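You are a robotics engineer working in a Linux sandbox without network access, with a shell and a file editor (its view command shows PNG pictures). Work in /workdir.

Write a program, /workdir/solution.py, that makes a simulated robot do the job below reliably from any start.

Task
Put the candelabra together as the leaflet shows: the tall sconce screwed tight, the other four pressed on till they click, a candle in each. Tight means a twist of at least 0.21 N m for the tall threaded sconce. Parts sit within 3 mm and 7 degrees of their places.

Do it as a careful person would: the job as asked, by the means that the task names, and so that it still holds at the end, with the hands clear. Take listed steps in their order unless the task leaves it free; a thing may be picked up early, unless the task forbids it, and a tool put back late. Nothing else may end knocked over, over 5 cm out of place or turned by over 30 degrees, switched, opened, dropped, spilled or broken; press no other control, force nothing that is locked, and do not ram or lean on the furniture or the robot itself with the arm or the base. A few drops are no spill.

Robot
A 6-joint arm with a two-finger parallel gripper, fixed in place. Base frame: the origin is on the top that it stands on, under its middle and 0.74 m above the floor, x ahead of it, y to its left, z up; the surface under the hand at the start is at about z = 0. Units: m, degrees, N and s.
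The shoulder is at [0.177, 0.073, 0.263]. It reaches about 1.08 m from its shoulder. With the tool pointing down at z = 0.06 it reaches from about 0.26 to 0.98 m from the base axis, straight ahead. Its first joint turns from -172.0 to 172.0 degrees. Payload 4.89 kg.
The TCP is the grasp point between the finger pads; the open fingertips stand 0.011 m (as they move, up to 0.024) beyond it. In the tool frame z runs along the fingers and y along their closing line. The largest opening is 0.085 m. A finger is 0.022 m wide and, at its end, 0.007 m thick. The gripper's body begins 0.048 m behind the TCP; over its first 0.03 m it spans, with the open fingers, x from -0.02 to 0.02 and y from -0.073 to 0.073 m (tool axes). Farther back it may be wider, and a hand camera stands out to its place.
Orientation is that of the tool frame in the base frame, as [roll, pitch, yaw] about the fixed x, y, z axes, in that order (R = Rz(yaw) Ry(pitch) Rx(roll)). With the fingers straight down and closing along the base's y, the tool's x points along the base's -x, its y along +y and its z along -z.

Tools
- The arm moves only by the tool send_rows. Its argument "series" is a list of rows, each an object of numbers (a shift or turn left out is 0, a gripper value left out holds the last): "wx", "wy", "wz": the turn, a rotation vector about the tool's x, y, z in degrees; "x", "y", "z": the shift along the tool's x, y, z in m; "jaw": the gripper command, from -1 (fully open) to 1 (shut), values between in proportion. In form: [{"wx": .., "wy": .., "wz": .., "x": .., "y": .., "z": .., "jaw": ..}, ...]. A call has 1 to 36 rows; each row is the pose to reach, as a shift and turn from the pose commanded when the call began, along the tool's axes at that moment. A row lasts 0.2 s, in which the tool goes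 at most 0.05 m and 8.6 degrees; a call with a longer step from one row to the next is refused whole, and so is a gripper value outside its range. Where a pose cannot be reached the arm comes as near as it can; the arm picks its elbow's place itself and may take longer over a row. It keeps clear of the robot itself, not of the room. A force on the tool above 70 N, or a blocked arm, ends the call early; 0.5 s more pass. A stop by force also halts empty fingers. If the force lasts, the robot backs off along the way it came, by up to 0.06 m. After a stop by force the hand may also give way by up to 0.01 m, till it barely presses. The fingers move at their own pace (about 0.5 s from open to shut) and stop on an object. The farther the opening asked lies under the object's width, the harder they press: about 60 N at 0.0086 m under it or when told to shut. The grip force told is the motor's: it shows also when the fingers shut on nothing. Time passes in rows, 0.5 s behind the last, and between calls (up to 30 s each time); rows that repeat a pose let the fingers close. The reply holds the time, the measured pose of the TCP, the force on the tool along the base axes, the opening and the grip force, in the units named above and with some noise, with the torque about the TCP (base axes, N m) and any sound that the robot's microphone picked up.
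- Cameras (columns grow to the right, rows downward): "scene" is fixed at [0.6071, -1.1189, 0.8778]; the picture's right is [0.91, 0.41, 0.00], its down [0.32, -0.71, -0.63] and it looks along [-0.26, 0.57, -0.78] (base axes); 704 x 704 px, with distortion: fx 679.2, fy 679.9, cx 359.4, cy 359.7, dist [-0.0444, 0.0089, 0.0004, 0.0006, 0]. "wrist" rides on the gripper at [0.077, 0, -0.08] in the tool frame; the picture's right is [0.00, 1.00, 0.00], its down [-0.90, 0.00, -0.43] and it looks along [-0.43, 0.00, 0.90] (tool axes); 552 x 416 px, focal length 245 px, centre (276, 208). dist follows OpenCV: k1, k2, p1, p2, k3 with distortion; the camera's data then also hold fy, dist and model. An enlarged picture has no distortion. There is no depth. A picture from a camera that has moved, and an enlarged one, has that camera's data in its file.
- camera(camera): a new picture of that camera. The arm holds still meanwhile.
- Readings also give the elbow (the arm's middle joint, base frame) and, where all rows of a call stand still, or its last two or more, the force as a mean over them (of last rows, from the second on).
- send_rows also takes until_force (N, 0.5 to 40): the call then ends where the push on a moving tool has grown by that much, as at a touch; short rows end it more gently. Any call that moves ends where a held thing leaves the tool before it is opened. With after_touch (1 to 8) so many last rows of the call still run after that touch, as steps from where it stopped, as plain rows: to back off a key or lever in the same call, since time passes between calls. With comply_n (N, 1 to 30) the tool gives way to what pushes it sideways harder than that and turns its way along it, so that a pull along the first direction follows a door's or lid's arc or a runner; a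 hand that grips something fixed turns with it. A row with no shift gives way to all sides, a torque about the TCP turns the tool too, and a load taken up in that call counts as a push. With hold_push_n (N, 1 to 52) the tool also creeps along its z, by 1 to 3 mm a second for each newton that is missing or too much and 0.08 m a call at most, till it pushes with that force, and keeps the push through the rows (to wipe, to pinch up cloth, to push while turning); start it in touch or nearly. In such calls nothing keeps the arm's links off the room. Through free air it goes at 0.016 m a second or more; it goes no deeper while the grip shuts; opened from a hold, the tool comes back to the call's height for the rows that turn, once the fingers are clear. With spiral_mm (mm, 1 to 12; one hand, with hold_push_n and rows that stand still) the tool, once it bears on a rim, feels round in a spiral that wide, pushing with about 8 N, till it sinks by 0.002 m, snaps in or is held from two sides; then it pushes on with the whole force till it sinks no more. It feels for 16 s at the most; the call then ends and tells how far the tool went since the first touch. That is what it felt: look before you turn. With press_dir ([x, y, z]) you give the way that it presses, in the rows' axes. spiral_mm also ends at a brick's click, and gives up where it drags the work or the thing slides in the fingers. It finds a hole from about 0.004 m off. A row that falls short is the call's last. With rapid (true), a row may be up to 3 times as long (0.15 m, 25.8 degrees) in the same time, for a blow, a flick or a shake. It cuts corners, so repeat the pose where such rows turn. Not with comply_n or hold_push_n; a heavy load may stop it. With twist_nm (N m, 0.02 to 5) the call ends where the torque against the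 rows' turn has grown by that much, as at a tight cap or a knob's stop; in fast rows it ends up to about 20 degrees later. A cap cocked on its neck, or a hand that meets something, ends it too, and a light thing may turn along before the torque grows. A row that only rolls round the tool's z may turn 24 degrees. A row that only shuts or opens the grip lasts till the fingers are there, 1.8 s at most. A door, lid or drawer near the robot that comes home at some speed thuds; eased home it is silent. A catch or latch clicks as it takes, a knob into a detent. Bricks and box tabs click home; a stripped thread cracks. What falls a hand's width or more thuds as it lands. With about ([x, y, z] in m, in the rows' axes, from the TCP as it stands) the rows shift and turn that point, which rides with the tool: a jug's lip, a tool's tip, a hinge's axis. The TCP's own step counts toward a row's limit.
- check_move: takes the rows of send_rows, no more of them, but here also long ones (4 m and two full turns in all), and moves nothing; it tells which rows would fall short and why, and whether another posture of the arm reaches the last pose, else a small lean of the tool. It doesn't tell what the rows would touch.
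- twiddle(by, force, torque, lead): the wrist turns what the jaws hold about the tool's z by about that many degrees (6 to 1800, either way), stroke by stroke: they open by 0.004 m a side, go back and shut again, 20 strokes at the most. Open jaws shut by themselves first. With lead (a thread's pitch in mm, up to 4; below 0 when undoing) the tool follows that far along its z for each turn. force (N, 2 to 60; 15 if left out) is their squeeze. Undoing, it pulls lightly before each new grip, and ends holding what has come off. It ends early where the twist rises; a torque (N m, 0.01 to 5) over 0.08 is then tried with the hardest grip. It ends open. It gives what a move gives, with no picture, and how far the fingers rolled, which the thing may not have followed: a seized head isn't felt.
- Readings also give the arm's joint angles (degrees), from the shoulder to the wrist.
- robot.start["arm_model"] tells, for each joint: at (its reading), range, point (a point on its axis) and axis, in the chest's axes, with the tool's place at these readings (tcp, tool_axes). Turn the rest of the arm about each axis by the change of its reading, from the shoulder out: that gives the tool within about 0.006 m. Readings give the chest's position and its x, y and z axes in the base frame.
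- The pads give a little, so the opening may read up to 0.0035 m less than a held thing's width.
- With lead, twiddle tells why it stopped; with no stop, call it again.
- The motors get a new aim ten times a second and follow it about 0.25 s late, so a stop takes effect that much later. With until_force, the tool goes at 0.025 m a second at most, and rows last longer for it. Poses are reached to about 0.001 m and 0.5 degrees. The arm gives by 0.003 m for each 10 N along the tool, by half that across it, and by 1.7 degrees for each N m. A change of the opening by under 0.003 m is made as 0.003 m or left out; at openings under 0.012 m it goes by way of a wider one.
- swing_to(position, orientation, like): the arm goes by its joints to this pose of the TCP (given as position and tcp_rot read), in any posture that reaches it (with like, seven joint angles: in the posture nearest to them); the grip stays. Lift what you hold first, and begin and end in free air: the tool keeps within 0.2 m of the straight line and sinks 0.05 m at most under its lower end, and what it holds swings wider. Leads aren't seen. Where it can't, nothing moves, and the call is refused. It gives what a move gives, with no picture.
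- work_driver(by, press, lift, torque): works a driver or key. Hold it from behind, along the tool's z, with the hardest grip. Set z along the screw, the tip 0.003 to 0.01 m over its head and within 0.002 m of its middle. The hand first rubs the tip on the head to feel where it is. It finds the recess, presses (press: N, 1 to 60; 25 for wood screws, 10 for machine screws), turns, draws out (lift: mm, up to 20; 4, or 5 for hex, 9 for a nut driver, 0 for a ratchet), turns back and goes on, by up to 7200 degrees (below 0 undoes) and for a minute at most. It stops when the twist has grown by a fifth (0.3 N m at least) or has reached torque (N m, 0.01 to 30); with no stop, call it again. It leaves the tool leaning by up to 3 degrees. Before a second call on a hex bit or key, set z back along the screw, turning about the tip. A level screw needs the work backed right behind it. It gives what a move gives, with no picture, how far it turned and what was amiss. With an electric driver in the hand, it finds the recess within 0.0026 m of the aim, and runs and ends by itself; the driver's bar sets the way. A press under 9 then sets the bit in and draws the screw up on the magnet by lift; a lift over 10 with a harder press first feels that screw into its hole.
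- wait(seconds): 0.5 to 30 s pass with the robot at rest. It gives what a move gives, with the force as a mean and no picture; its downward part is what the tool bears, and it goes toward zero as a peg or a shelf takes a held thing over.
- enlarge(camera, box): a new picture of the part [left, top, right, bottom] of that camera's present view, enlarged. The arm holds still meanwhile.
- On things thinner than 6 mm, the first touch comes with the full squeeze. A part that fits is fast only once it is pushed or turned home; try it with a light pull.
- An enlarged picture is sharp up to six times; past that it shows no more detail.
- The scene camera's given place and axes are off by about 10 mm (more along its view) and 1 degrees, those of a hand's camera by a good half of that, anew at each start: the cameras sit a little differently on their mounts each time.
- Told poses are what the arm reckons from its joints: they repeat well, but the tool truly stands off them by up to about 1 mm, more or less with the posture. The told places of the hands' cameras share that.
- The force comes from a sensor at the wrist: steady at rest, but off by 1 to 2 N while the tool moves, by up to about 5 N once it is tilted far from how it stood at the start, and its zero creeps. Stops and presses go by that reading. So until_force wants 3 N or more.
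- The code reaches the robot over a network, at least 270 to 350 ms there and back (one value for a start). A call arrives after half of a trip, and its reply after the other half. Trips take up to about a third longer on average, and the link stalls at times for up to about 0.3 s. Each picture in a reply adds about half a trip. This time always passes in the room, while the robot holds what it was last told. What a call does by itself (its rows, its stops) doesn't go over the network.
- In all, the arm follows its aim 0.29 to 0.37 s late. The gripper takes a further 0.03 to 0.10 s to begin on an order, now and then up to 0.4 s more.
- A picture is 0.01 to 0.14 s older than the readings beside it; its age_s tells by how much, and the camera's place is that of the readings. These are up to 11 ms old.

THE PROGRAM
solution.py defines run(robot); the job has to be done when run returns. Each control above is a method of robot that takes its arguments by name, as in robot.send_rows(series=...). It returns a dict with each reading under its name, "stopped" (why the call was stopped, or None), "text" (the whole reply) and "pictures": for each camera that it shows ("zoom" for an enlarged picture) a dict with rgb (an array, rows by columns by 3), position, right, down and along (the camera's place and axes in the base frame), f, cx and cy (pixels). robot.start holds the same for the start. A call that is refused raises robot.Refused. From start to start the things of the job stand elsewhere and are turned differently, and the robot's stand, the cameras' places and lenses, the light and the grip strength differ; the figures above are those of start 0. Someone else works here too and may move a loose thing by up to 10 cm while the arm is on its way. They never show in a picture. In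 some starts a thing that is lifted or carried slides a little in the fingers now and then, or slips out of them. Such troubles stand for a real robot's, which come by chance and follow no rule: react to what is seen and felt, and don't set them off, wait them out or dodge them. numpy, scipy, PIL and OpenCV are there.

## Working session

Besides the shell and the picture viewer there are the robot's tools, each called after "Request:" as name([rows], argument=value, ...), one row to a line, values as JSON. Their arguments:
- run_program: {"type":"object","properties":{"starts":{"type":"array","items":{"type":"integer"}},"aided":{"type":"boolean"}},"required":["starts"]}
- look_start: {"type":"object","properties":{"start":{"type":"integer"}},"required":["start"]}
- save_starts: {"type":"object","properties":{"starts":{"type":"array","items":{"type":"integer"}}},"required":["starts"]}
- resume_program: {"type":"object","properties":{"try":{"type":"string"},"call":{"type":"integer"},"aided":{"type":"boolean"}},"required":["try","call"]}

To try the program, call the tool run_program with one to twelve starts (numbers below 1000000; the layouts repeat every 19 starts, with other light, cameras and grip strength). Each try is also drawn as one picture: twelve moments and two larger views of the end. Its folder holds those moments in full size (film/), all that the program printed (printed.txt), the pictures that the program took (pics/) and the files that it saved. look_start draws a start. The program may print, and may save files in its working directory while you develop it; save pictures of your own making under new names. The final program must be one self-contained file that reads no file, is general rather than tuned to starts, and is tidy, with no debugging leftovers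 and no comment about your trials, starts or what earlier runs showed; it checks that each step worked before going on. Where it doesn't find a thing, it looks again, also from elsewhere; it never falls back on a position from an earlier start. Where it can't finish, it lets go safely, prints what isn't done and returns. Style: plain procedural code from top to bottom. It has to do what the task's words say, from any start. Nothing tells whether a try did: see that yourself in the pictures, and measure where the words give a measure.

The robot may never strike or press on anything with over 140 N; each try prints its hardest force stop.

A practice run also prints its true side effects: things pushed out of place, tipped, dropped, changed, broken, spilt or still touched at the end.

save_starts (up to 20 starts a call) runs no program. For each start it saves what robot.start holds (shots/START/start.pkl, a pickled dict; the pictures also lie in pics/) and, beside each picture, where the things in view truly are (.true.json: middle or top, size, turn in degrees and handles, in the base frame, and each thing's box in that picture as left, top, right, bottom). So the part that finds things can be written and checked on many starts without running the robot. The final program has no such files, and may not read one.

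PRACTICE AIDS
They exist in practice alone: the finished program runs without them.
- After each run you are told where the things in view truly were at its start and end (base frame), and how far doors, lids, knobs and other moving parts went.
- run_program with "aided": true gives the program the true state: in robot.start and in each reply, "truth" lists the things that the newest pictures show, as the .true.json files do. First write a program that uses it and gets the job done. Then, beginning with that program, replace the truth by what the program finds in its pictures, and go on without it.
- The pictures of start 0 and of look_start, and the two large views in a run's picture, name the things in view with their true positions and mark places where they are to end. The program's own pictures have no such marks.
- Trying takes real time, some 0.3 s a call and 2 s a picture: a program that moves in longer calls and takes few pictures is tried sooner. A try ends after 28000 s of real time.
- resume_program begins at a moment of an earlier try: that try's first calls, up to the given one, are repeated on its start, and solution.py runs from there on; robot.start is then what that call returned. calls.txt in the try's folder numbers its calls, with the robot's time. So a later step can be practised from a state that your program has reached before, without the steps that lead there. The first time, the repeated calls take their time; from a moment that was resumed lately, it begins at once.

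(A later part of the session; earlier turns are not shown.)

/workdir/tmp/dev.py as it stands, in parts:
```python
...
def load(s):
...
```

```bash
cd /workdir && cat tmp/dev.py tmp/mk.sh tmp/t8.py tmp/t10.py tmp/t11.py tmp/pr.sh; cat solution.py | tail -80
```

```text
import sys,time,pickle,glob,json; sys.path.insert(0,'/workdir/tmp')
from lib import *
from show import sheet
np.set_printoptions(suppress=True,precision=2,linewidth=220)
KIND={'iron candelabra foot':FOOT,'long cross arm':LONG_ARM,'short cross arm':SHORT_ARM,'short red candle':CANDLE,'oak spacer bead':BEAD,'drip sconce':DRIP_SCONCE,'tall threaded sconce':TALL_SCONCE,'blue felt board':BOARD,'candelabra leaflet':LEAFLET}
def as_view(v):
    return Record(tag=v['tag'],c=v.get('c'),rgb=v['rgb'],told=v['told'],hand=Record(kind=hand_kind(v['width']),T=v['tool']),f=v['f'],centre=v['centre'],smooth=cv2.GaussianBlur(v['rgb'].astype(np.float32),(0,0),0.9))
def load(s):
    f=sorted(glob.glob(f'/workdir/runs/0[12][019]_start{s}/data.pkl'))[-1]; d=pickle.load(open(f,'rb'))
    views=[as_view(v) for v in d['views']]
    ts=[]
    for grp in (d['truth'],d['tw'],d['tsc']):
        for t in (grp['things'] if isinstance(grp,dict) else grp):
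            if not any(u['name']==t['name'] and norm(np.subtract(u['centre'],t['centre']))<0.005 for u in ts): ts.append(t)
    things=[Record(kind=STAND,T=pose())]
    for t in ts:
        k=KIND[t['name']]; R=turn('z',t['yaw'])
        if k is TALL_SCONCE: R=R@turn('y',90)
        T=pose(t['centre'])@R@pose(-k.mesh.middle)
        if k is CANDLE: T[2,3]=0.013
        if k is BOARD: T[2,3]=0
        things.append(Record(kind=k,T=T,truth=t))
    if not any(t.kind is BOARD for t in things): things.append(Record(kind=BOARD,T=d['B'],truth=None))
    L={9:(0.013,-0.56,90),11:(-0.081,-0.49,92),14:(0.017,-0.489,88),13:(-0.005,-0.434,87),5:(-0.085,-0.483,92),6:(0.037,-0.507,95),15:(0.425,0.399,47)}
    if not any(t.kind is LEAFLET for t in things):
        if s in L: things.append(Record(kind=LEAFLET,T=shift(*L[s][:2])@turn('z',L[s][2]),truth=None))
        else: print('no leaflet truth',s)
    return Record(things=things,mount=pose(),balance=1.0,held=None,views=views,scene=d['scene'])
def draw(job,view,things,scale=1,mount=None,blockers=None):
    im=cv2.resize(view.rgb,None,fx=scale,fy=scale,interpolation=cv2.INTER_CUBIC)
    for t in things:
        _,uv,_,_=outline(view,view.told@(job.mount if mount is None else mount),t.kind.mesh,t.T,[o for o in things if o is not t] if blockers is None else blockers)
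        for u in (uv+0.5)*scale-0.5: cv2.circle(im,(int(u[0]*16),int(u[1]*16)),12,(0,255,0),-1,cv2.LINE_AA,4)
    return im
def first(job,kind): return [t for t in job.things if t.kind is kind][0]
def yaw_of(T): return np.degrees(np.arctan2(T[1,0],T[0,0]))
def tilt_of(T): return angle_between(T[:3,2],UP)
def loadcal(s):
    job=load(s); job.mount,first(job,FOOT).T=pickle.load(open('/workdir/tmp/mounts.pkl','rb'))[s]; return job
COL={'felt':(60,90,200),'iron':(255,0,255),'paper':(0,255,255),'brass':(255,255,0),'wax':(255,0,0),'oak':(255,128,0),'bare':(150,150,150)}
def maskim(job,v):
    im=np.zeros_like(v.rgb)
    for k,m in colour_masks(job,v).items():
        if k in COL: im[m]=COL[k]
    return im
def bal(job,s): job.balance=FELT/np.median(pickle.load(open('/workdir/tmp/cols.pkl','rb'))[s,'felt'],0)
cd /workdir; cat src/[a-y]_*.py > tmp/lib.py
from dev import *
import lib
def dbg(view,seed,fits):
    b=sorted(fits,key=lambda f:-f.match-f.score)[:3]
    LOG.append('    %s %s'%(seed.round(2),' | '.join('%s t%.0f m%.2f s%.2f v%.2f'%(f.kind.name,tilt_of(f.T),f.match,f.score,f.sight) for f in b)))
lib.DEBUG=dbg
for s in map(int,sys.argv[1:]):
    job=loadcal(s); truth=job.things; job.things=[t for t in truth if t.kind in (STAND,BOARD,LEAFLET,FOOT,CANDLE)]
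    S=pickle.load(open('tmp/cols.pkl','rb')); job.balance=FELT/np.median(S[s,'felt'],0); LOG=[]; t0=time.time()
    for v in job.views:
        if v.tag!='tile': continue
        m=colour_masks(job,v); LOG.append('  tile')
        for kinds in ((FOOT,LONG_ARM,SHORT_ARM),(CANDLE,),(DRIP_SCONCE,TALL_SCONCE),(BEAD,)): discover(job,v,m,kinds)
    out=[]; used=set()
    for t in truth:
        if t.kind in (LONG_ARM,SHORT_ARM,DRIP_SCONCE,TALL_SCONCE,BEAD):
            c=[(norm(middle_of(u)-middle_of(t)),k) for k,u in enumerate(job.things) if u.kind is t.kind]
            if c and min(c)[0]<0.02: used.add(min(c)[1]); out.append('%s %.1f t%.0f'%(t.kind.name[:5],min(c)[0]*1000,tilt_of(job.things[min(c)[1]].T)))
            else: out.append('MISSING '+t.kind.name)
    extra=[(u.kind.name,middle_of(u)) for k,u in enumerate(job.things) if k not in used and hasattr(u,'parent')]
    print(s,'%.1fs'%(time.time()-t0),', '.join(out),'EXTRA' if extra else '',extra or '')
    if len(sys.argv)<4: print('\n'.join(LOG))
from dev import *
import lib
def dbg(view,seed,fits):
    b=sorted(fits,key=lambda f:-f.match-f.score)[:3]
    LOG.append(' | '.join('%s t%.0f m%.2f s%.2f n%d'%(f.kind.name[:5],tilt_of(f.T),f.match,f.score,f.n) for f in b))
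lib.DEBUG=dbg
for s in range(18):
    job=loadcal(s); bal(job,s); vs=[v for v in job.views if v.c is not None]
    for a,b in zip(vs[::2],vs[1::2]):
        t=min(job.things,key=lambda t:norm(middle_of(t)-a.c)); LOG=[]
        if t.kind.name not in sys.argv[1:]: continue
        kinds=[k for k in PARTS if k.colour==t.kind.colour]
        r=identify(job,[a,b],colour_masks(job,b),kinds,a.c+0.002,covered(job,b,t),[o for o in job.things if o is not t])
        print(s,t.kind.name[:5],LOG[0],(middle_of(r)-a.c)*1000 if r else None, 'tilt',t.truth['tilt'])
from dev import *
import lib
def dbg(view,seed,fits):
    b=sorted(fits,key=lambda f:-f.match-f.score)[:3]
    LOG.append(' | '.join('%s y%.0f m%.2f s%.2f v%.2f'%(f.kind.name[:5],yaw_of(f.T),f.match,f.score,f.sight) for f in b))
lib.DEBUG=dbg
ims=[]
for s in range(19):
    ref=loadcal(s); job=load(s); job.things=job.things[:1]; LOG=[]; t0=time.time()
    ov=[v for v in job.views if v.tag=='overfull'][0]; tiles=[v for v in job.views if v.tag=='tile']
    discover(job,ov,colour_masks(job,ov),[BOARD])
    if not things_of(job,BOARD): print(s,'no board',LOG); ims.append(ov.rgb); continue
    B=first(job,BOARD); e0=(B.T-first(ref,BOARD).T)[:3,3]*1000
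    m=colour_masks(job,ov)['felt']&(silhouette(job,ov,B)>0); job.balance=FELT/np.median(ov.smooth[m],0)
    r=fit(job,B,[ov]+tiles,(30,0.3,0.05,3),(15,10,6,3,2,1),mount_doubt=0.008); B.T=r.T; job.mount=r.mount
    dm=inverse(ref.mount)@job.mount
    discover(job,ov,colour_masks(job,ov),[LEAFLET])
    L=things_of(job,LEAFLET); Lr=things_of(ref,LEAFLET)
    print(s,'%.1fs'%(time.time()-t0),e0,(B.T-first(ref,BOARD).T)[:3,3]*1000,'m%.2f'%r.match,'mount',dm[:3,3]*1000,np.degrees(rotvec_of(dm)),'L',[((l.T-Lr[0].T)[:3,3]*1000,round(yaw_of(l.T)-yaw_of(Lr[0].T),1)) if Lr else l.T[:3,3] for l in L]); print('     ',LOG)
    ims.append(draw(job,ov,job.things))
sheet(ims,5,400,'tmp/g.png',range(19))
sed 's/time_s: //; s/position: //; s/tcp_rot: //; s/ft_force: [^|]*| mean force:/mf/; s/ft_force/f/; s/torque:/t/; s/grasp_force/g/; s/width/w/; s/the force on the tool changed[^|]*/TOUCH/' $1 | cut -c1-420
        quads = mesh.quads - eye
        offset = dot(quads[:, 0], mesh.normals)
        front, rays = offset < 0, rays[near]
        hit = (rays @ mesh.normals[front].T) * (1 - 0.6 * MM / norm(rays))[:, None] < offset[front]
        for k in range(4):
            hit &= rays @ np.cross(quads[front, k], quads[front, (k + 1) % 4]).T <= 1e-12
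        near[near] = hit.any(1)
    return near


def hand_thing(view):
    bodies = [cuboid(*s[3:5], s[2] - s[5], s[2] + s[5], *s[:2]) for s in np.array(finger_solids(view.width)) / MM]
    return Record(kind=Record(mesh=make_mesh(*bodies, cuboid(20, 72, -95, -48))), T=view.tool)


def look_at(job, target, radius, distance=None, unlike=(), tilts=(0, -15, 15, -30, 30, -45, 45)):
    """Bring the camera to where it sees a ball round the target, from another side than the given views."""
    distance = distance or max(0.19, radius / 0.36)
    off_axis = np.clip(np.radians(30) - np.arctan(radius / distance), np.radians(8), np.radians(20))
    aim = CAMERA[:3, 3] + distance * np.array([-np.sin(off_axis), 0, np.cos(off_axis)])
    yaw, tilt, extra = grid(np.arange(0, 360, 20), tilts, (0, 0.05, 0.12))
    poses = pose(target) @ turn('z', yaw) @ turn('y', 180 + tilt) @ pose(-aim) @ shift(z=-extra)
    eyes, q = (poses @ CAMERA)[:, :3, 3], joints_for(poses)
    cost = np.abs(q - joints_for(tool_pose(job))) @ [1, 1, 1, 0.6, 0.6, 0.3] + np.abs(tilt) / 20 + 20 * extra
    for view in unlike:
        cost += np.maximum(0, 32 - angle_between(eyes - target, view.told[:3, 3] - target)) / 4
    others = [thing for thing in obstacles(job) if distance_to([thing], target[None] + UP * 1e-6)[0] > 0.4 * min(radius, 0.02)
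              or thing.kind in (STAND, LEAFLET)]
    sight = target + (eyes - target)[:, None] * np.linspace(0.1, 0.9, 30)[:, None]
    cost += 150 * np.maximum(0, min(radius, 0.03) - distance_to(others, sight).min(1))
    cost[~in_reach(q, 2)] = np.inf
    order = np.argsort(cost)[:np.isfinite(cost).sum()]
    for batch in np.array_split(order, len(order) // 20 + 1):
        clear = clearance(obstacles(job), poses[batch], job.reading['width'], held_points(job)) > 0.022
        for k in batch[clear][:3]:
            if travel(job, poses[k]):
                return photograph(job, target, radius)
    return None

import pickle
def forget(job, t): pass
KIND={'iron candelabra foot':FOOT,'long cross arm':LONG_ARM,'short cross arm':SHORT_ARM,'short red candle':CANDLE,'oak spacer bead':BEAD,'drip sconce':DRIP_SCONCE,'tall threaded sconce':TALL_SCONCE}
def run(robot):
    job=Record(robot=robot,reading=robot.start,held=None,mount=pose(),told_offsets=[],things=[Record(kind=STAND,T=pose())])
    tr=TRUTH[min(range(19),key=lambda s:norm(np.array(TRUTH[s]['pos'])-robot.start['position']))] if 0 else None
    ts=robot.start['truth']; ts=ts['things'] if isinstance(ts,dict) else ts
    cs=np.array([t['centre'] for t in ts if 'candle' in t['name']]); yaw=[t['yaw'] for t in ts if 'candle' in t['name']][0]
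    print(len(ts),len(cs),yaw)
    B=pose([*cs.mean(0)[:2],0])@turn('z',yaw)@shift(-0.275,0.059)
    if len(cs)<5: print('few candles')
    job.things+=[Record(kind=BOARD,T=B),Record(kind=LEAFLET,T=B@shift(-0.01,0.28))]
    parts=[]
    for t in ts:
        if t['name'] in KIND:
            k=KIND[t['name']]; parts.append(Record(kind=k,T=pose([*t['centre'][:2],t['foot_top_z'][0]])@turn('z',t['yaw']),c=np.array(t['centre'])))
    job.things+=parts
    out=[]
    def keep(tag,v):
        if v is None: print('no view',tag); return
        out.append(dict(tag=tag,rgb=v.rgb,told=v.told,tool=v.tool,f=v.f,width=v.width,centre=v.centre)); return v
    T=tool_pose(job); follow(job,straight_leg(T,shift(z=0.42-T[2,3])@T))
    keep('over',look_at(job,apply(B,np.array([0,0.08,0]))[0],0.6,0.75))
    r=robot.camera(camera='wrist'); keep('overfull',make_view(job,r['pictures']['wrist'])); tw=r['truth']
    r=robot.camera(camera='scene'); tsc=r['truth']; scene=r['pictures']['scene']
    foot=[p for p in parts if p.kind is FOOT][0]; vs=[]
    for tilts in [(0,)]*4+[(-25,),(25,),(-25,),(25,)]:
        v=keep('cal',look_at(job,foot.c-UP*0.02,0.095,0.25,vs,tilts))
        if v: vs.append(v)
    for x,y in ((-0.33,0.03),(0,0.03),(0.33,0.03),(0.33,-0.24),(0,-0.24),(-0.33,-0.24)):
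        keep('tile',look_at(job,apply(B,np.array([x,y,0]))[0],0.2,0.5))
    seen={}
    for p in parts:
        seen[p.kind.name]=seen.get(p.kind.name,0)+1
        if p.kind is FOOT or seen[p.kind.name]>(2 if p.kind is DRIP_SCONCE else 1): continue
        vs=[]
        for k in range(2):
            v=keep(p.kind.name,look_at(job,p.c,p.kind.mesh.radius+0.012,None,vs))
            if v: vs.append(v); out[-1]['c']=p.c
    set_fingers(job,0); send(job,[{}]*2); print('grip',job.reading['grasp_force'])
    pickle.dump(dict(views=out,truth=ts,tw=tw,tsc=tsc,scene=scene,B=B,offs=job.told_offsets),open('data.pkl','wb'))
```

View /workdir/start0/pics/000_scene.png

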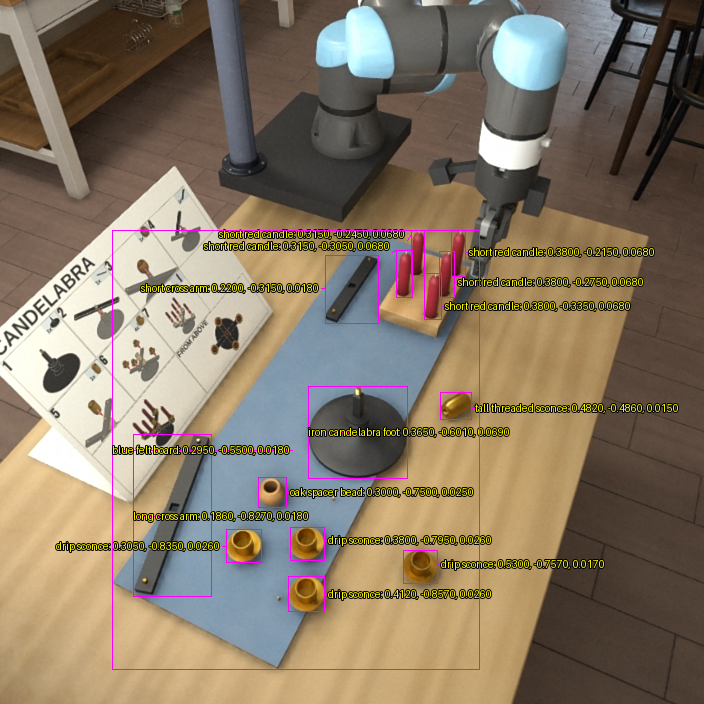

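```bash
cd /workdir && ls runs | tr '\n' ' '; cat tmp/x_collect.py | head -5; cat tmp/e9.py; cat tmp/e7.py; cat tmp/e8.py; cat tmp/e5.py; cat tmp/show.py
```

```text
002_start1 003_start9 004_start9 005_start9 006_start9 007_start9 008_start9 009_start9 010_start9 011_start9 012_start9 013_start9 014_start9 015_start9 016_start9 017_start9 018_start9 019_start13 019_start15 020_start0 020_start1 020_start2 020_start3 020_start4 020_start5 020_start6 020_start7 020_start8 021_start1 021_start10 021_start11 021_start12 021_start14 021_start16 021_start17 021_start18 021_start7 021_start9 
import pickle
def forget(job, t): pass
KIND={'iron candelabra foot':FOOT,'long cross arm':LONG_ARM,'short cross arm':SHORT_ARM,'short red candle':CANDLE,'oak spacer bead':BEAD,'drip sconce':DRIP_SCONCE,'tall threaded sconce':TALL_SCONCE}
def run(robot):
def pull(robot):
    weigh(robot,'pre'); r=send(robot,[dict(z=-0.001),dict(z=-0.002),dict(z=-0.003),dict(z=-0.004),dict(z=-0.005)],until_force=3); print('pull',brief(r))
    weigh(robot,'post'); truth(robot,'drip'); sink(robot,0.008,3)
def run(robot):
    weigh(robot)
    for k,(pin,top,yaw) in enumerate([((0.3148,-0.6412),0.0755,90),((0.3915,-0.532),0.1175,180)]):
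        over(robot,pin,top+0.05,down(yaw),jaw=jw(0.04),safe=0.24); up(robot,top+0.039); grip(robot,0); pull(robot)
        for f in (15,24,30,36,42,48):
            r=send(robot,[{}]*12,hold_push_n=f,**({} if k==1 else dict(comply_n=3))); print(f,brief(r)); truth(robot,'foot')
            if 'heard' in r: break
        r=send(robot,[{}]*12,hold_push_n=1,comply_n=2); print(1,brief(r))
        pull(robot)
        grip(robot,0.042); up(robot,0.24); truth(robot,'drip')
    # tall sconce: how hard can it be turned
    over(robot,(0.3155,-0.5312),0.18,down(90),jaw=jw(0.042),safe=0.24); up(robot,0.158); grip(robot,0)
    for t in (0.3,0.5,0.7,0.9):
        r=send(robot,[dict(wz=0.5*i) for i in range(1,25)],twist_nm=t); print(t,brief(r)); weigh(robot); truth(robot,'ta'); truth(robot,'foot'); grip(robot,0.036); grip(robot,0)
def run(robot):
    weigh(robot); truth(robot,'tall'); grip(robot,0)
    for k in range(3):
        r=send(robot,[dict(wz=1.0)]*5); print(brief(r))
    r=send(robot,[dict(wz=-3)]*3); grip(robot,0.05); up(robot,0.25); truth(robot,'tall')
    F=np.array([0.3151,-0.5305])
    for k,(C,z0,pin,top,yaw) in enumerate([((0.3056,-0.8352),0.009,F+[0,-0.11],0.0755,90),((0.3806,-0.7952),0.009,F+[0.0015,0.11],0.0755,-90),((0.4516,-0.7482),0.0,F+[0.076,0.003],0.1175,180)]):
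        over(robot,C,z0+0.06,down(90),jaw=jw(0.042),safe=0.24); up(robot,z0+0.041,until_force=6,quiet=False); grip(robot,0); up(robot,0.15); weigh(robot); inhand(robot,'drip'); truth(robot,'drip')
        over(robot,pin,top+0.055,down(yaw),safe=0.24); weigh(robot); inhand(robot,'drip',0.04); truth(robot,'drip')
        sink(robot,0.016,4); weigh(robot); truth(robot,'drip')
        if k==0:
            for j in range(16):
                r=send(robot,[dict(z=0.001)]*3); print(j,brief(r))
                if r['ft_force'][2]>42 or 'click' in r['text']: break
        elif k==1:
            sink(robot,0.02,35,step=0.001)
        else:
            r=send(robot,[{}]*4,hold_push_n=30,spiral_mm=4); print(brief(r))
        weigh(robot); truth(robot,'drip')
        r=send(robot,[dict(z=-0.002)]*3); print(brief(r))
        grip(robot,0.042); up(robot,0.24); truth(robot,'drip')
def pull(robot):
    weigh(robot,'pre'); r=send(robot,[dict(z=-0.001),dict(z=-0.002),dict(z=-0.002),dict(z=-0.002),dict(z=-0.002)]); print('pull',brief(r))
    r=send(robot,[dict(z=0.001),dict(z=0.002),dict(z=0.002),dict(z=0.002)]); print('back',brief(r))
def run(robot):
    weigh(robot)
    for k,(pin,top,yaw) in enumerate([((0.3148,-0.6412),0.0755,90),((0.3915,-0.532),0.1175,180)]):
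        over(robot,pin,top+0.05,down(yaw),jaw=jw(0.04),safe=0.24); up(robot,top+0.039); grip(robot,0); pull(robot)
        for j in range(22):
            r=send(robot,[dict(z=0.0015)]*3,**({} if k==0 else dict(comply_n=2))); print(j,brief(r))
            if r['ft_force'][2]>46 or 'heard' in r['text']: break
        print(r.keys()); truth(robot,'')
        for j in range(5):
            f=S['r']['ft_force'][2]
            if abs(f)<1.5: break
            r=send(robot,[dict(z=-0.0003*f)]*4); print('ease',brief(r))
        pull(robot)
        grip(robot,0.042); up(robot,0.24); truth(robot,'drip')
    for k,(C,pin,top,yaw) in enumerate([((0.3806,-0.3352),(0.3148,-0.6412),0.0755+0.011,90),((0.3156,-0.3052),(0.3155,-0.5312),0.117+0.012,90)]):
        over(robot,C,0.16,down(90),jaw=jw(0.036),safe=0.24); zoom(robot,[*C,0.1],0.04); up(robot,0.105,until_force=6,quiet=False); grip(robot,0.018 if k==0 else 0); up(robot,0.16); weigh(robot); inhand(robot,'candle',0.03,0.06); truth(robot,'candle')
        over(robot,pin,top+0.092+0.04,down(yaw),safe=0.3); inhand(robot,'candle',0.1,0.04)
        sink(robot,0.06,4); weigh(robot); truth(robot,'candle'); inhand(robot,'candle',0.09,0.04); grip(robot,0.036); up(robot,0.3); truth(robot,'candle');  inhand(robot,'candle',0.13,0.08)
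def swing2(robot,p,R,side):
    q0=np.array(S['r']['joint angles']); q1=joints(np.array(p),R,side)
    a=0; step=1/3
    while a<0.999:
        b=min(1,a+step); q=q0+(q1-q0)*b; P,Q=fk(q)
        try:
            S['r']=r=robot.swing_to(position=P.tolist(),orientation=Ro.from_matrix(Q).as_euler('xyz',degrees=True).tolist(),like=q.tolist())
            print('ok',q.round(1),r['joint angles']); a=b; step=1/3
        except robot.Refused as e:
            print('refused',q.round(1),e); step*=0.7
            if step<0.03: raise
def run(robot):
    S['r']=robot.wait(seconds=0.5)
    swing2(robot,[0.34,-0.26,0.25],down(0),1)
    S['R']=down(0)
    over(robot,[0.55,-0.5],0.04,down(0),safe=0.25); sink(robot,0.016,4); grip(robot,0.045); up(robot,0.12)
    C=np.array([0.55,-0.5,0.0142]); zoom(robot,C,0.035,'lying')
    R=down(0,55); P=C+[0.004,0,0]-0.009*R[:,2]+[0,0,0.005]
    go(robot,P+[0,0,0.08],R); go(robot,P+[0,0,0.02],R); go(robot,P,R,until_force=6,quiet=False); zoom(robot,C,0.035,'pre'); grip(robot,0)
    p,R=pose(S['r']); c=R.T@(C-p); print('in hand',c)
    go(robot,P+[0,0,0.08],R); weigh(robot); inhand(robot,'tilt')
    R=down(0,-35); P=np.array([0.55,-0.5,0.021])-R@c
    go(robot,P+[0,0,0.08],R); go(robot,P+[0,0,0.01],R); shot(robot,'scene'); go(robot,P-[0,0,0.004],R,until_force=4,quiet=False); weigh(robot); grip(robot,0.045)
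    p,R=pose(S['r']); go(robot,p-0.06*R[:,2],R); zoom(robot,[0.55,-0.5,0.021],0.035,'stand')
    go(robot,[0.55,-0.5,0.12],down(0)); zoom(robot,[0.55,-0.5,0.021],0.035,'stand')
    go(robot,[0.55,-0.5,0.04],down(0),until_force=6,quiet=False); grip(robot,0); S['R']=down(0); up(robot,0.2); weigh(robot); inhand(robot,'upright')
    over(robot,[0.3151,-0.5305],0.18,down(0)); inhand(robot,'above',0.05); weigh(robot)
    sink(robot,0.025,5); weigh(robot); inhand(robot,'on',0.04)
    save('s5.pkl')
import sys,pickle,numpy as np,cv2
from PIL import Image
def sheet(ims,cols,w,out,labels=None):
    rs=[cv2.resize(i,(w,int(round(i.shape[0]*w/i.shape[1]))),interpolation=cv2.INTER_AREA) for i in ims]; h=max(i.shape[0] for i in rs)
    o=np.zeros((h*((len(rs)+cols-1)//cols),w*cols,3),np.uint8)
    for k,i in enumerate(rs):
        i=np.ascontiguousarray(i)
        if labels: cv2.putText(i,str(labels[k]),(3,13),0,0.45,(255,255,0),1,cv2.LINE_AA)
        o[k//cols*h:k//cols*h+i.shape[0],k%cols*w:(k%cols+1)*w]=i
    Image.fromarray(o).save(out)
if __name__=='__main__':
    d=pickle.load(open(sys.argv[1],'rb')); sheet([v['rgb'] for v in d['views']],6,320,'tmp/g.png',[v['tag'] for v in d['views']])
```

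```bash
cd /workdir && cat tmp/e6.py; for d in runs/01[2-8]_start9; do echo == $d; grep -h -i -E "twist|heard|spiral|felt|sank|sink" $d/printed.txt | cut -c1-520 | head -5; done
```

```text
def run(robot):
    weigh(robot); truth(robot,'tall')
    if S['r']['width']<0.01: return
    for k in range(4):
        r=send(robot,[dict(z=0.001)]*4); print(k,brief(r)); truth(robot,'tall')
        if r['ft_force'][2]>8: break
    weigh(robot); truth(robot,'tall')
    for k in range(8):
        r=send(robot,[dict(wz=10),dict(wz=20),dict(wz=28),dict(wz=28),dict(wz=28),dict(wz=28)] ,twist_nm=0.4); print(k,r['joint angles'][6],brief(r));  truth(robot,'tall')
    for k in range(5):
        S['r']=r=robot.twiddle(by=360,force=30,torque=0.35,lead=1.25); print(brief(r)); truth(robot,'tall')
        if r['stopped']: break
== runs/012_start9
sink  4 time_s: 279.9 | position: [0.5502, -0.5004, 0.0319] | tcp_rot: [-179.8, 0.1, -179.6] | ft_force: [-0.4, 0.5, 0.9] | torque: [-0.05, -0.03, 0.01] | width: 0.0281 | grasp_force: 45.8 | stopped in row 4: the force on the tool changed by as much as was asked; the commanded pose now lies on the row's line, as far along as the tool got
sink  5 time_s: 332.7 | position: [0.3159, -0.5304, 0.1623] | tcp_rot: [-180.0, 0.2, 179.9] | ft_force: [0.2, -0.9, -1.9] | torque: [0.0, -0.08, 0.01] | width: 0.0281 | grasp_force: 46.2 | stopped in row 7: the force on the tool changed by as much as was asked; the commanded pose now lies on the row's line, as far along as the tool got
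== runs/013_start9
== runs/014_start9
== runs/015_start9
time_s: 509.5 | position: [0.3156, -0.5302, 0.1576] | tcp_rot: [180.0, 0.1, 118.0] | ft_force: [0.0, -0.3, -0.2] | mean force: [0.11, -0.28, -0.07] | torque: [0.03, 0.0, 0.0] | width: 0.0437 | grasp_force: 0.1 | fingers rolled: 7.0 | strokes: 2 | stopped: the twist at the wrist rose to the torque asked for
== runs/016_start9
sink  4 time_s: 554.4 | position: [0.3146, -0.6401, 0.1198] | tcp_rot: [179.8, 0.0, -90.0] | ft_force: [-0.5, 0.4, -0.6] | torque: [0.09, -0.04, 0.0] | width: 0.0276 | grasp_force: 46.6 | stopped in row 4: the force on the tool changed by as much as was asked; the commanded pose now lies on the row's line, as far along as the tool got
sink  4 time_s: 623.9 | position: [0.3156, -0.4213, 0.1196] | tcp_rot: [179.9, -0.2, 89.8] | ft_force: [-0.8, -0.1, 0.0] | torque: [0.0, -0.09, 0.0] | width: 0.0276 | grasp_force: 45.7 | stopped in row 4: the force on the tool changed by as much as was asked; the commanded pose now lies on the row's line, as far along as the tool got
sink  35 time_s: 630.9 | position: [0.3155, -0.4219, 0.1113] | tcp_rot: [180.0, 0.1, 89.8] | ft_force: [-5.3, 4.8, 29.0] | torque: [0.11, 0.07, -0.01] | width: 0.0276 | grasp_force: 45.6 | heard: snap
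sink  4 time_s: 679.8 | position: [0.3909, -0.5279, 0.1647] | tcp_rot: [179.8, 0.1, 0.0] | ft_force: [0.1, 0.3, 1.3] | torque: [-0.02, 0.02, 0.02] | width: 0.0276 | grasp_force: 45.2 | stopped in row 4: the force on the tool changed by as much as was asked; the commanded pose now lies on the row's line, as far along as the tool got
time_s: 688.5 | position: [0.3913, -0.5318, 0.159] | tcp_rot: [179.8, -0.1, 0.0] | ft_force: [0.7, -0.2, 2.5] | mean force: [-0.36, 0.88, 8.43] | torque: [0.0, 0.06, 0.01] | width: 0.0276 | grasp_force: 46.1 | the tool went since the first touch: [0.0005, -0.0041, -0.0058] | stopped in row 4: it sank and bears again, or is held from two sides; the commanded pose is now the measured one
== runs/017_start9
12 time_s: 738.9 | position: [0.3148, -0.6428, 0.1115] | tcp_rot: [180.0, -0.2, -89.9] | ft_force: [-1.3, 6.9, 35.9] | mean force: [-1.47, 6.71, 35.89] | torque: [0.22, 0.06, 0.03] | width: 0.0276 | grasp_force: 45.9 | heard: snap
dict_keys(['stopped', 'text', 'time_s', 'position', 'tcp_rot', 'ft_force', 'mean force', 'torque', 'width', 'grasp_force', 'joint angles', 'elbow', "joints allow a turn about the tool's z of", 'chest position', 'chest axes', 'heard', 'truth', 'pictures'])
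sink  4 time_s: 856.6 | position: [0.3149, -0.6416, 0.1798] | tcp_rot: [-179.9, 0.3, -90.2] | ft_force: [-0.2, 0.1, 1.2] | torque: [-0.03, -0.03, 0.0] | width: 0.0208 | grasp_force: 16.5 | stopped in row 12: the force on the tool changed by as much as was asked; the commanded pose now lies on the row's line, as far along as the tool got
sink  4 time_s: 892.0 | position: [0.315, -0.5315, 0.2304] | tcp_rot: [-180.0, -0.1, -89.8] | ft_force: [0.0, 0.3, 1.3] | torque: [-0.03, 0.01, 0.01] | width: 0.0208 | grasp_force: 45.7 | stopped in row 10: the force on the tool changed by as much as was asked; the commanded pose now lies on the row's line, as far along as the tool got
== runs/018_start9
sink  3 time_s: 719.6 | position: [0.3145, -0.6407, 0.1145] | tcp_rot: [-180.0, 0.0, -90.0] | ft_force: [0.2, -0.2, 0.8] | torque: [-0.03, 0.0, 0.01] | width: 0.0276 | grasp_force: 46.1 | stopped in row 2: the force on the tool changed by as much as was asked; the commanded pose now lies on the row's line, as far along as the tool got
36 time_s: 734.9 | position: [0.3145, -0.6404, 0.1117] | tcp_rot: [-179.9, -0.7, -90.0] | ft_force: [1.4, 1.9, 37.2] | mean force: [0.01, 2.56, 35.13] | torque: [0.12, 0.05, 0.0] | width: 0.0276 | grasp_force: 45.6 | heard: snap
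sink  3 time_s: 745.3 | position: [0.3146, -0.6403, 0.1119] | tcp_rot: [-179.9, -0.7, -90.0] | ft_force: [0.2, -0.1, 1.0] | torque: [0.02, 0.0, 0.01] | width: 0.0276 | grasp_force: 46.1 | stopped in row 2: the force on the tool changed by as much as was asked; the commanded pose now lies on the row's line, as far along as the tool got
sink  3 time_s: 771.5 | position: [0.3918, -0.5324, 0.1568] | tcp_rot: [180.0, -0.2, 0.2] | ft_force: [0.5, -0.1, 0.8] | torque: [-0.05, 0.04, 0.01] | width: 0.0276 | grasp_force: 46.3 | stopped in row 2: the force on the tool changed by as much as was asked; the commanded pose now lies on the row's line, as far along as the tool got
36 time_s: 786.8 | position: [0.3919, -0.5328, 0.1533] | tcp_rot: [179.9, -0.3, 0.1] | ft_force: [-2.7, 5.6, 34.7] | mean force: [-2.75, 6.71, 35.02] | torque: [0.2, 0.1, -0.02] | width: 0.0276 | grasp_force: 45.7 | heard: snap
```

```bash
cd /workdir && cat tmp/t4.py; sed -n 1,200p tmp/core0.py | grep -n -A8 "def brief\|def truth\|def sink"; python3 - <<'E'
import pickle
d=pickle.load(open('shots/5/start.pkl','rb'))
print(d.keys()); print({k:(v if k!='rgb' else v.shape) for k,v in d['pictures']['scene'].items()})
E
```

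```text
from dev import *
M={}
for s in range(19):
    job=load(s); foot=first(job,FOOT); vs=[v for v in job.views if v.tag=='cal']; T0=foot.T; t=time.time()
    r=fit(job,foot,vs,[10,10,10,5,5,0.01],(5,3,2,1.2,0.7),others=[],mount_doubt=0.005)
    foot.T=r.T; job.mount=r.mount
    r=fit(job,foot,vs,[10,10,10,5,5,5],(0.7,0.5,0.3,0.3),others=[],mount_doubt=0.005)
    c=apply(r.T,FOOT.mesh.middle)[0]
    print(s,len(vs),'mount',r.mount[:3,3]*1000,np.degrees(rotvec_of(r.mount)),'dc',(c-foot.truth['centre'])*1000,'tilt %.1f/%.1f dyaw %.1f match %.2f sight %.2f t %.1f'%(tilt_of(r.T),foot.truth['tilt'],(yaw_of(r.T)-foot.truth['yaw']+45)%90-45,r.match,r.sight,time.time()-t))
    M[s]=(r.mount,r.T)
pickle.dump(M,open('tmp/mounts.pkl','wb'))
17:def brief(r):
18-    t=r['text'].split('\n')
19-    return ' | '.join(x for x in t if not x.startswith(('chest','elbow','joint')))
20-def send(robot,rows,**kw):
21-    S['r']=r=robot.send_rows(series=[{k:float(v) for k,v in row.items()} for row in rows],**kw)
22-    return r
23-def go(robot,p,R,jaw=None,step=0.04,quiet=True,**kw):
24-    p=np.array(p,float)
25-    p0,R0=pose(S['r'])
dict_keys(['stopped', 'text', 'time_s', 'position', 'tcp_rot', 'ft_force', 'torque', 'width', 'grasp_force', 'joint angles', 'elbow', 'chest position', 'chest axes', 'pictures', 'arm_model'])
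{'position': array([ 0.4801, -1.0459,  0.8974]), 'right': array([0.9223, 0.3865, 0.    ]), 'down': array([ 0.322 , -0.7683, -0.5532]), 'along': array([-0.2138,  0.5102, -0.833 ]), 'f': 693.0, 'cx': 359.4, 'cy': 359.7, 'fy': 693.8, 'dist': array([-0.0444,  0.0089,  0.0004,  0.0006,  0.    ]), 'model': 'radial', 'age_s': 0.045, 'rgb': (704, 704, 3)}
```

```bash
cd /workdir && sh tmp/pr.sh runs/015_start9/printed.txt | cut -c1-260 | head -50; sh tmp/pr.sh runs/018_start9/printed.txt | tail -22 | cut -c1-260
```

```text
wait  334.3 | [0.3149, -0.5307, 0.1674] | [-179.8, -0.2, 179.9] | mf [0.12, -0.47, 0.69] | t [0.03, -0.02, 0.0] | w: 0.0281 | g: 45.6
   truth [([0.312, -0.531, 0.15], 166.0, 0, [0.129, 0.171])]
0 336.7 | [0.3149, -0.5307, 0.1674] | [-179.8, -0.2, 179.9] | mf [0.12, -0.4, 0.68] | t [0.01, -0.01, -0.01] | w: 0.0281 | g: 45.0
   truth [([0.312, -0.531, 0.15], 166.0, 0, [0.129, 0.171])]
1 339.1 | [0.3149, -0.5308, 0.1674] | [-179.8, -0.2, -180.0] | mf [-0.13, 0.2, 3.15] | t [0.09, -0.02, 0.0] | w: 0.0281 | g: 45.2
   truth [([0.312, -0.531, 0.15], 166.0, 0, [0.129, 0.171])]
2 341.4 | [0.3149, -0.5308, 0.1674] | [-179.8, -0.2, -180.0] | mf [-0.34, 0.81, 5.54] | t [0.04, -0.01, 0.0] | w: 0.0281 | g: 45.5
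   truth [([0.312, -0.531, 0.15], 166.0, 0, [0.129, 0.171])]
3 343.8 | [0.3149, -0.5308, 0.1674] | [-179.8, -0.2, -180.0] | mf [-0.54, 1.55, 7.92] | t [0.13, 0.0, 0.0] | w: 0.0281 | g: 45.1
   truth [([0.312, -0.531, 0.15], 166.0, 0, [0.129, 0.171])]
wait  345.8 | [0.3149, -0.5309, 0.1674] | [-179.8, -0.2, -180.0] | mf [-0.54, 1.47, 7.87] | t [0.11, -0.04, 0.0] | w: 0.0281 | g: 44.9
   truth [([0.312, -0.531, 0.15], 166.0, 0, [0.129, 0.171])]
0 -49.9 348.6 | [0.3153, -0.5308, 0.1674] | [-180.0, -0.1, 152.4] | mf [-0.41, 3.07, 10.25] | t [0.15, -0.04, 0.02] | w: 0.0281 | g: 45.4
   truth [([0.313, -0.529, 0.15], 139.0, 0, [0.129, 0.171])]
1 -21.6 351.3 | [0.3163, -0.5316, 0.1637] | [180.0, 0.6, 124.2] | mf [3.46, -4.19, -0.14] | t [-0.16, -0.18, 0.01] | w: 0.0281 | g: 45.0
   truth [([0.314, -0.53, 0.146], 110.0, 1, [0.125, 0.168])]
2 6.1 354.1 | [0.3154, -0.5316, 0.1632] | [-179.9, 0.7, 96.4] | mf [1.05, -4.04, -2.19] | t [-0.12, -0.05, 0.0] | w: 0.0281 | g: 45.4
   truth [([0.315, -0.529, 0.146], 83.0, 1, [0.125, 0.167])]
3 34.3 356.8 | [0.3146, -0.5318, 0.1633] | [179.7, 0.5, 68.1] | mf [-0.56, -5.34, -2.72] | t [-0.1, -0.03, 0.01] | w: 0.0281 | g: 46.1
   truth [([0.315, -0.529, 0.146], 54.0, 1, [0.125, 0.167])]
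4 62.1 359.6 | [0.3142, -0.5314, 0.1631] | [-180.0, 0.5, 40.5] | mf [-1.5, -3.08, -2.11] | t [-0.01, 0.05, 0.01] | w: 0.0281 | g: 45.8
   truth [([0.315, -0.53, 0.146], 27.0, 1, [0.125, 0.167])]
5 90.3 362.4 | [0.3136, -0.5309, 0.1628] | [180.0, 0.2, 12.1] | mf [-3.92, -0.93, -1.5] | t [0.02, 0.08, 0.01] | w: 0.0281 | g: 45.1
   truth [([0.316, -0.53, 0.145], -2.0, 1, [0.124, 0.167])]
6 118.4 365.1 | [0.3137, -0.5302, 0.1629] | [179.8, 0.4, -15.9] | mf [-4.64, 2.06, -1.01] | t [0.16, 0.14, 0.0] | w: 0.0281 | g: 46.1
   truth [([0.316, -0.531, 0.145], -30.0, 1, [0.124, 0.167])]
7 146.4 367.9 | [0.314, -0.5294, 0.1627] | [-179.9, 0.4, -43.9] | mf [-3.54, 3.11, -1.16] | t [0.2, 0.11, 0.01] | w: 0.0281 | g: 44.8
   truth [([0.315, -0.531, 0.145], -58.0, 1, [0.124, 0.166])]
397.7 | [0.3151, -0.5303, 0.1615] | [-179.8, 0.6, -43.8] | mf [-0.38, -0.25, -0.2] | t [0.02, -0.05, 0.0] | w: 0.0429 | g: 0.2 | fingers rolled: 360.0 | strokes: 3
   truth [([0.315, -0.53, 0.142], -66.0, 0, [0.121, 0.163])]
427.5 | [0.315, -0.5298, 0.1603] | [179.8, 0.3, -43.6] | mf [0.03, -0.45, -0.54] | t [0.05, -0.02, 0.0] | w: 0.0437 | g: 0.0 | fingers rolled: 360.0 | strokes: 3
   truth [([0.315, -0.53, 0.14], -65.0, 0, [0.119, 0.161])]
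457.4 | [0.3154, -0.53, 0.159] | [179.8, 0.0, -43.5] | mf [-0.06, -0.15, -0.25] | t [0.01, -0.04, -0.01] | w: 0.0429 | g: 0.0 | fingers rolled: 360.0 | strokes: 3
   truth [([0.315, -0.53, 0.139], -64.0, 0, [0.118, 0.16])]
487.1 | [0.3156, -0.5303, 0.1576] | [-179.8, -0.3, -43.4] | mf [-0.13, -0.27, -0.57] | t [0.01, -0.02, 0.0] | w: 0.0437 | g: 0.0 | fingers rolled: 360.0 | strokes: 3
   truth [([0.315, -0.53, 0.138], -63.0, 0, [0.117, 0.159])]
509.5 | [0.3156, -0.5302, 0.1576] | [180.0, 0.1, 118.0] | mf [0.11, -0.28, -0.07] | t [0.03, 0.0, 0.0] | w: 0.0437 | g: 0.1 | fingers rolled: 7.0 | strokes: 2 | stopped: the twist at the wrist rose to the torque asked for
   truth [([0.315, -0.53, 0.138], -79.0, 0, [0.117, 0.159])]
   truth [([0.315, -0.531, 0.138], -78.0, 0, [0.117, 0.159])]
   truth [([0.315, -0.531, 0.069], -90.0, 0, [0.009, 0.129])]
grip 0.036 822.3 | [0.3153, -0.531, 0.1576] | [-179.9, 0.0, -91.4] | mf [-0.31, 0.21, 0.19] | t [-0.04, -0.05, 0.0] | w: 0.0364 | g: 0.0
grip 0 823.7 | [0.3153, -0.531, 0.1577] | [-179.9, 0.0, -91.4] | mf [-0.32, 0.15, 0.43] | t [-0.12, 0.32, 0.06] | w: 0.0281 | g: 46.6
0.5 827.6 | [0.3154, -0.531, 0.1576] | [-179.9, 0.1, -94.4] | f: [0.0, -0.1, 0.3] | t [0.14, -0.45, -0.14] | w: 0.0281 | g: 45.9 | stopped in row 9: the torque grew by the amount asked; the commanded pose is now the measured one
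wait  829.1 | [0.3154, -0.531, 0.1576] | [-179.9, 0.1, -94.4] | mf [-0.15, -0.11, 0.51] | t [-0.19, 0.31, 0.01] | w: 0.0281 | g: 46.3
   truth [([0.315, -0.531, 0.138], -81.0, 0, [0.117, 0.159])]
   truth [([0.315, -0.531, 0.069], -90.0, 0, [0.009, 0.129])]
grip 0.036 832.0 | [0.3154, -0.531, 0.1576] | [-179.9, 0.1, -94.3] | mf [-0.1, 0.04, 0.27] | t [-0.03, -0.03, 0.0] | w: 0.0364 | g: 0.0
grip 0 833.5 | [0.3154, -0.5309, 0.1577] | [-179.9, 0.1, -94.3] | mf [-0.24, 0.2, 0.72] | t [0.02, 0.14, -0.01] | w: 0.0281 | g: 45.5
0.7 839.5 | [0.3154, -0.531, 0.1577] | [-179.9, 0.1, -101.5] | f: [-0.5, -0.7, 0.2] | t [-0.12, 0.01, -0.07] | w: 0.0281 | g: 45.6 | stopped in row 19: the torque grew by the amount asked; the commanded pose is now the measured one
wait  841.0 | [0.3154, -0.531, 0.1577] | [-179.9, 0.1, -101.4] | mf [-0.41, 0.08, 0.58] | t [-0.12, 0.03, -0.1] | w: 0.0281 | g: 45.9
   truth [([0.315, -0.531, 0.138], -85.0, 0, [0.117, 0.159])]
   truth [([0.315, -0.531, 0.069], -90.0, 0, [0.009, 0.129])]
grip 0.036 843.5 | [0.3155, -0.5309, 0.1576] | [-179.9, 0.1, -101.2] | mf [-0.51, -0.08, 0.36] | t [0.0, -0.06, 0.02] | w: 0.0364 | g: 0.0
grip 0 844.9 | [0.3154, -0.5309, 0.1577] | [-179.9, 0.1, -101.1] | mf [-0.65, 0.11, 0.84] | t [0.03, 0.22, 0.08] | w: 0.0281 | g: 45.8
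0.9 849.8 | [0.3155, -0.5308, 0.1577] | [-179.9, 0.1, -107.0] | f: [-0.3, 0.3, 0.1] | t [-0.11, -0.07, -0.11] | w: 0.0281 | g: 46.3 | stopped in row 17: the torque grew by the amount asked; the commanded pose is now the measured one
wait  851.2 | [0.3155, -0.5308, 0.1577] | [-179.9, 0.1, -107.0] | mf [-0.05, 0.09, 0.72] | t [0.11, 0.01, -0.18] | w: 0.0281 | g: 45.9
   truth [([0.315, -0.531, 0.138], -90.0, 0, [0.117, 0.159])]
   truth [([0.315, -0.531, 0.069], -91.0, 0, [0.009, 0.129])]
grip 0.036 853.7 | [0.3156, -0.5307, 0.1576] | [-179.9, 0.1, -106.6] | mf [-0.25, 0.15, 0.29] | t [-0.02, -0.07, 0.01] | w: 0.0364 | g: 0.1
grip 0 855.2 | [0.3155, -0.5307, 0.1577] | [-179.9, 0.1, -106.6] | mf [-0.31, 0.16, 0.59] | t [0.08, -0.07, 0.03] | w: 0.0281 | g: 45.6
```

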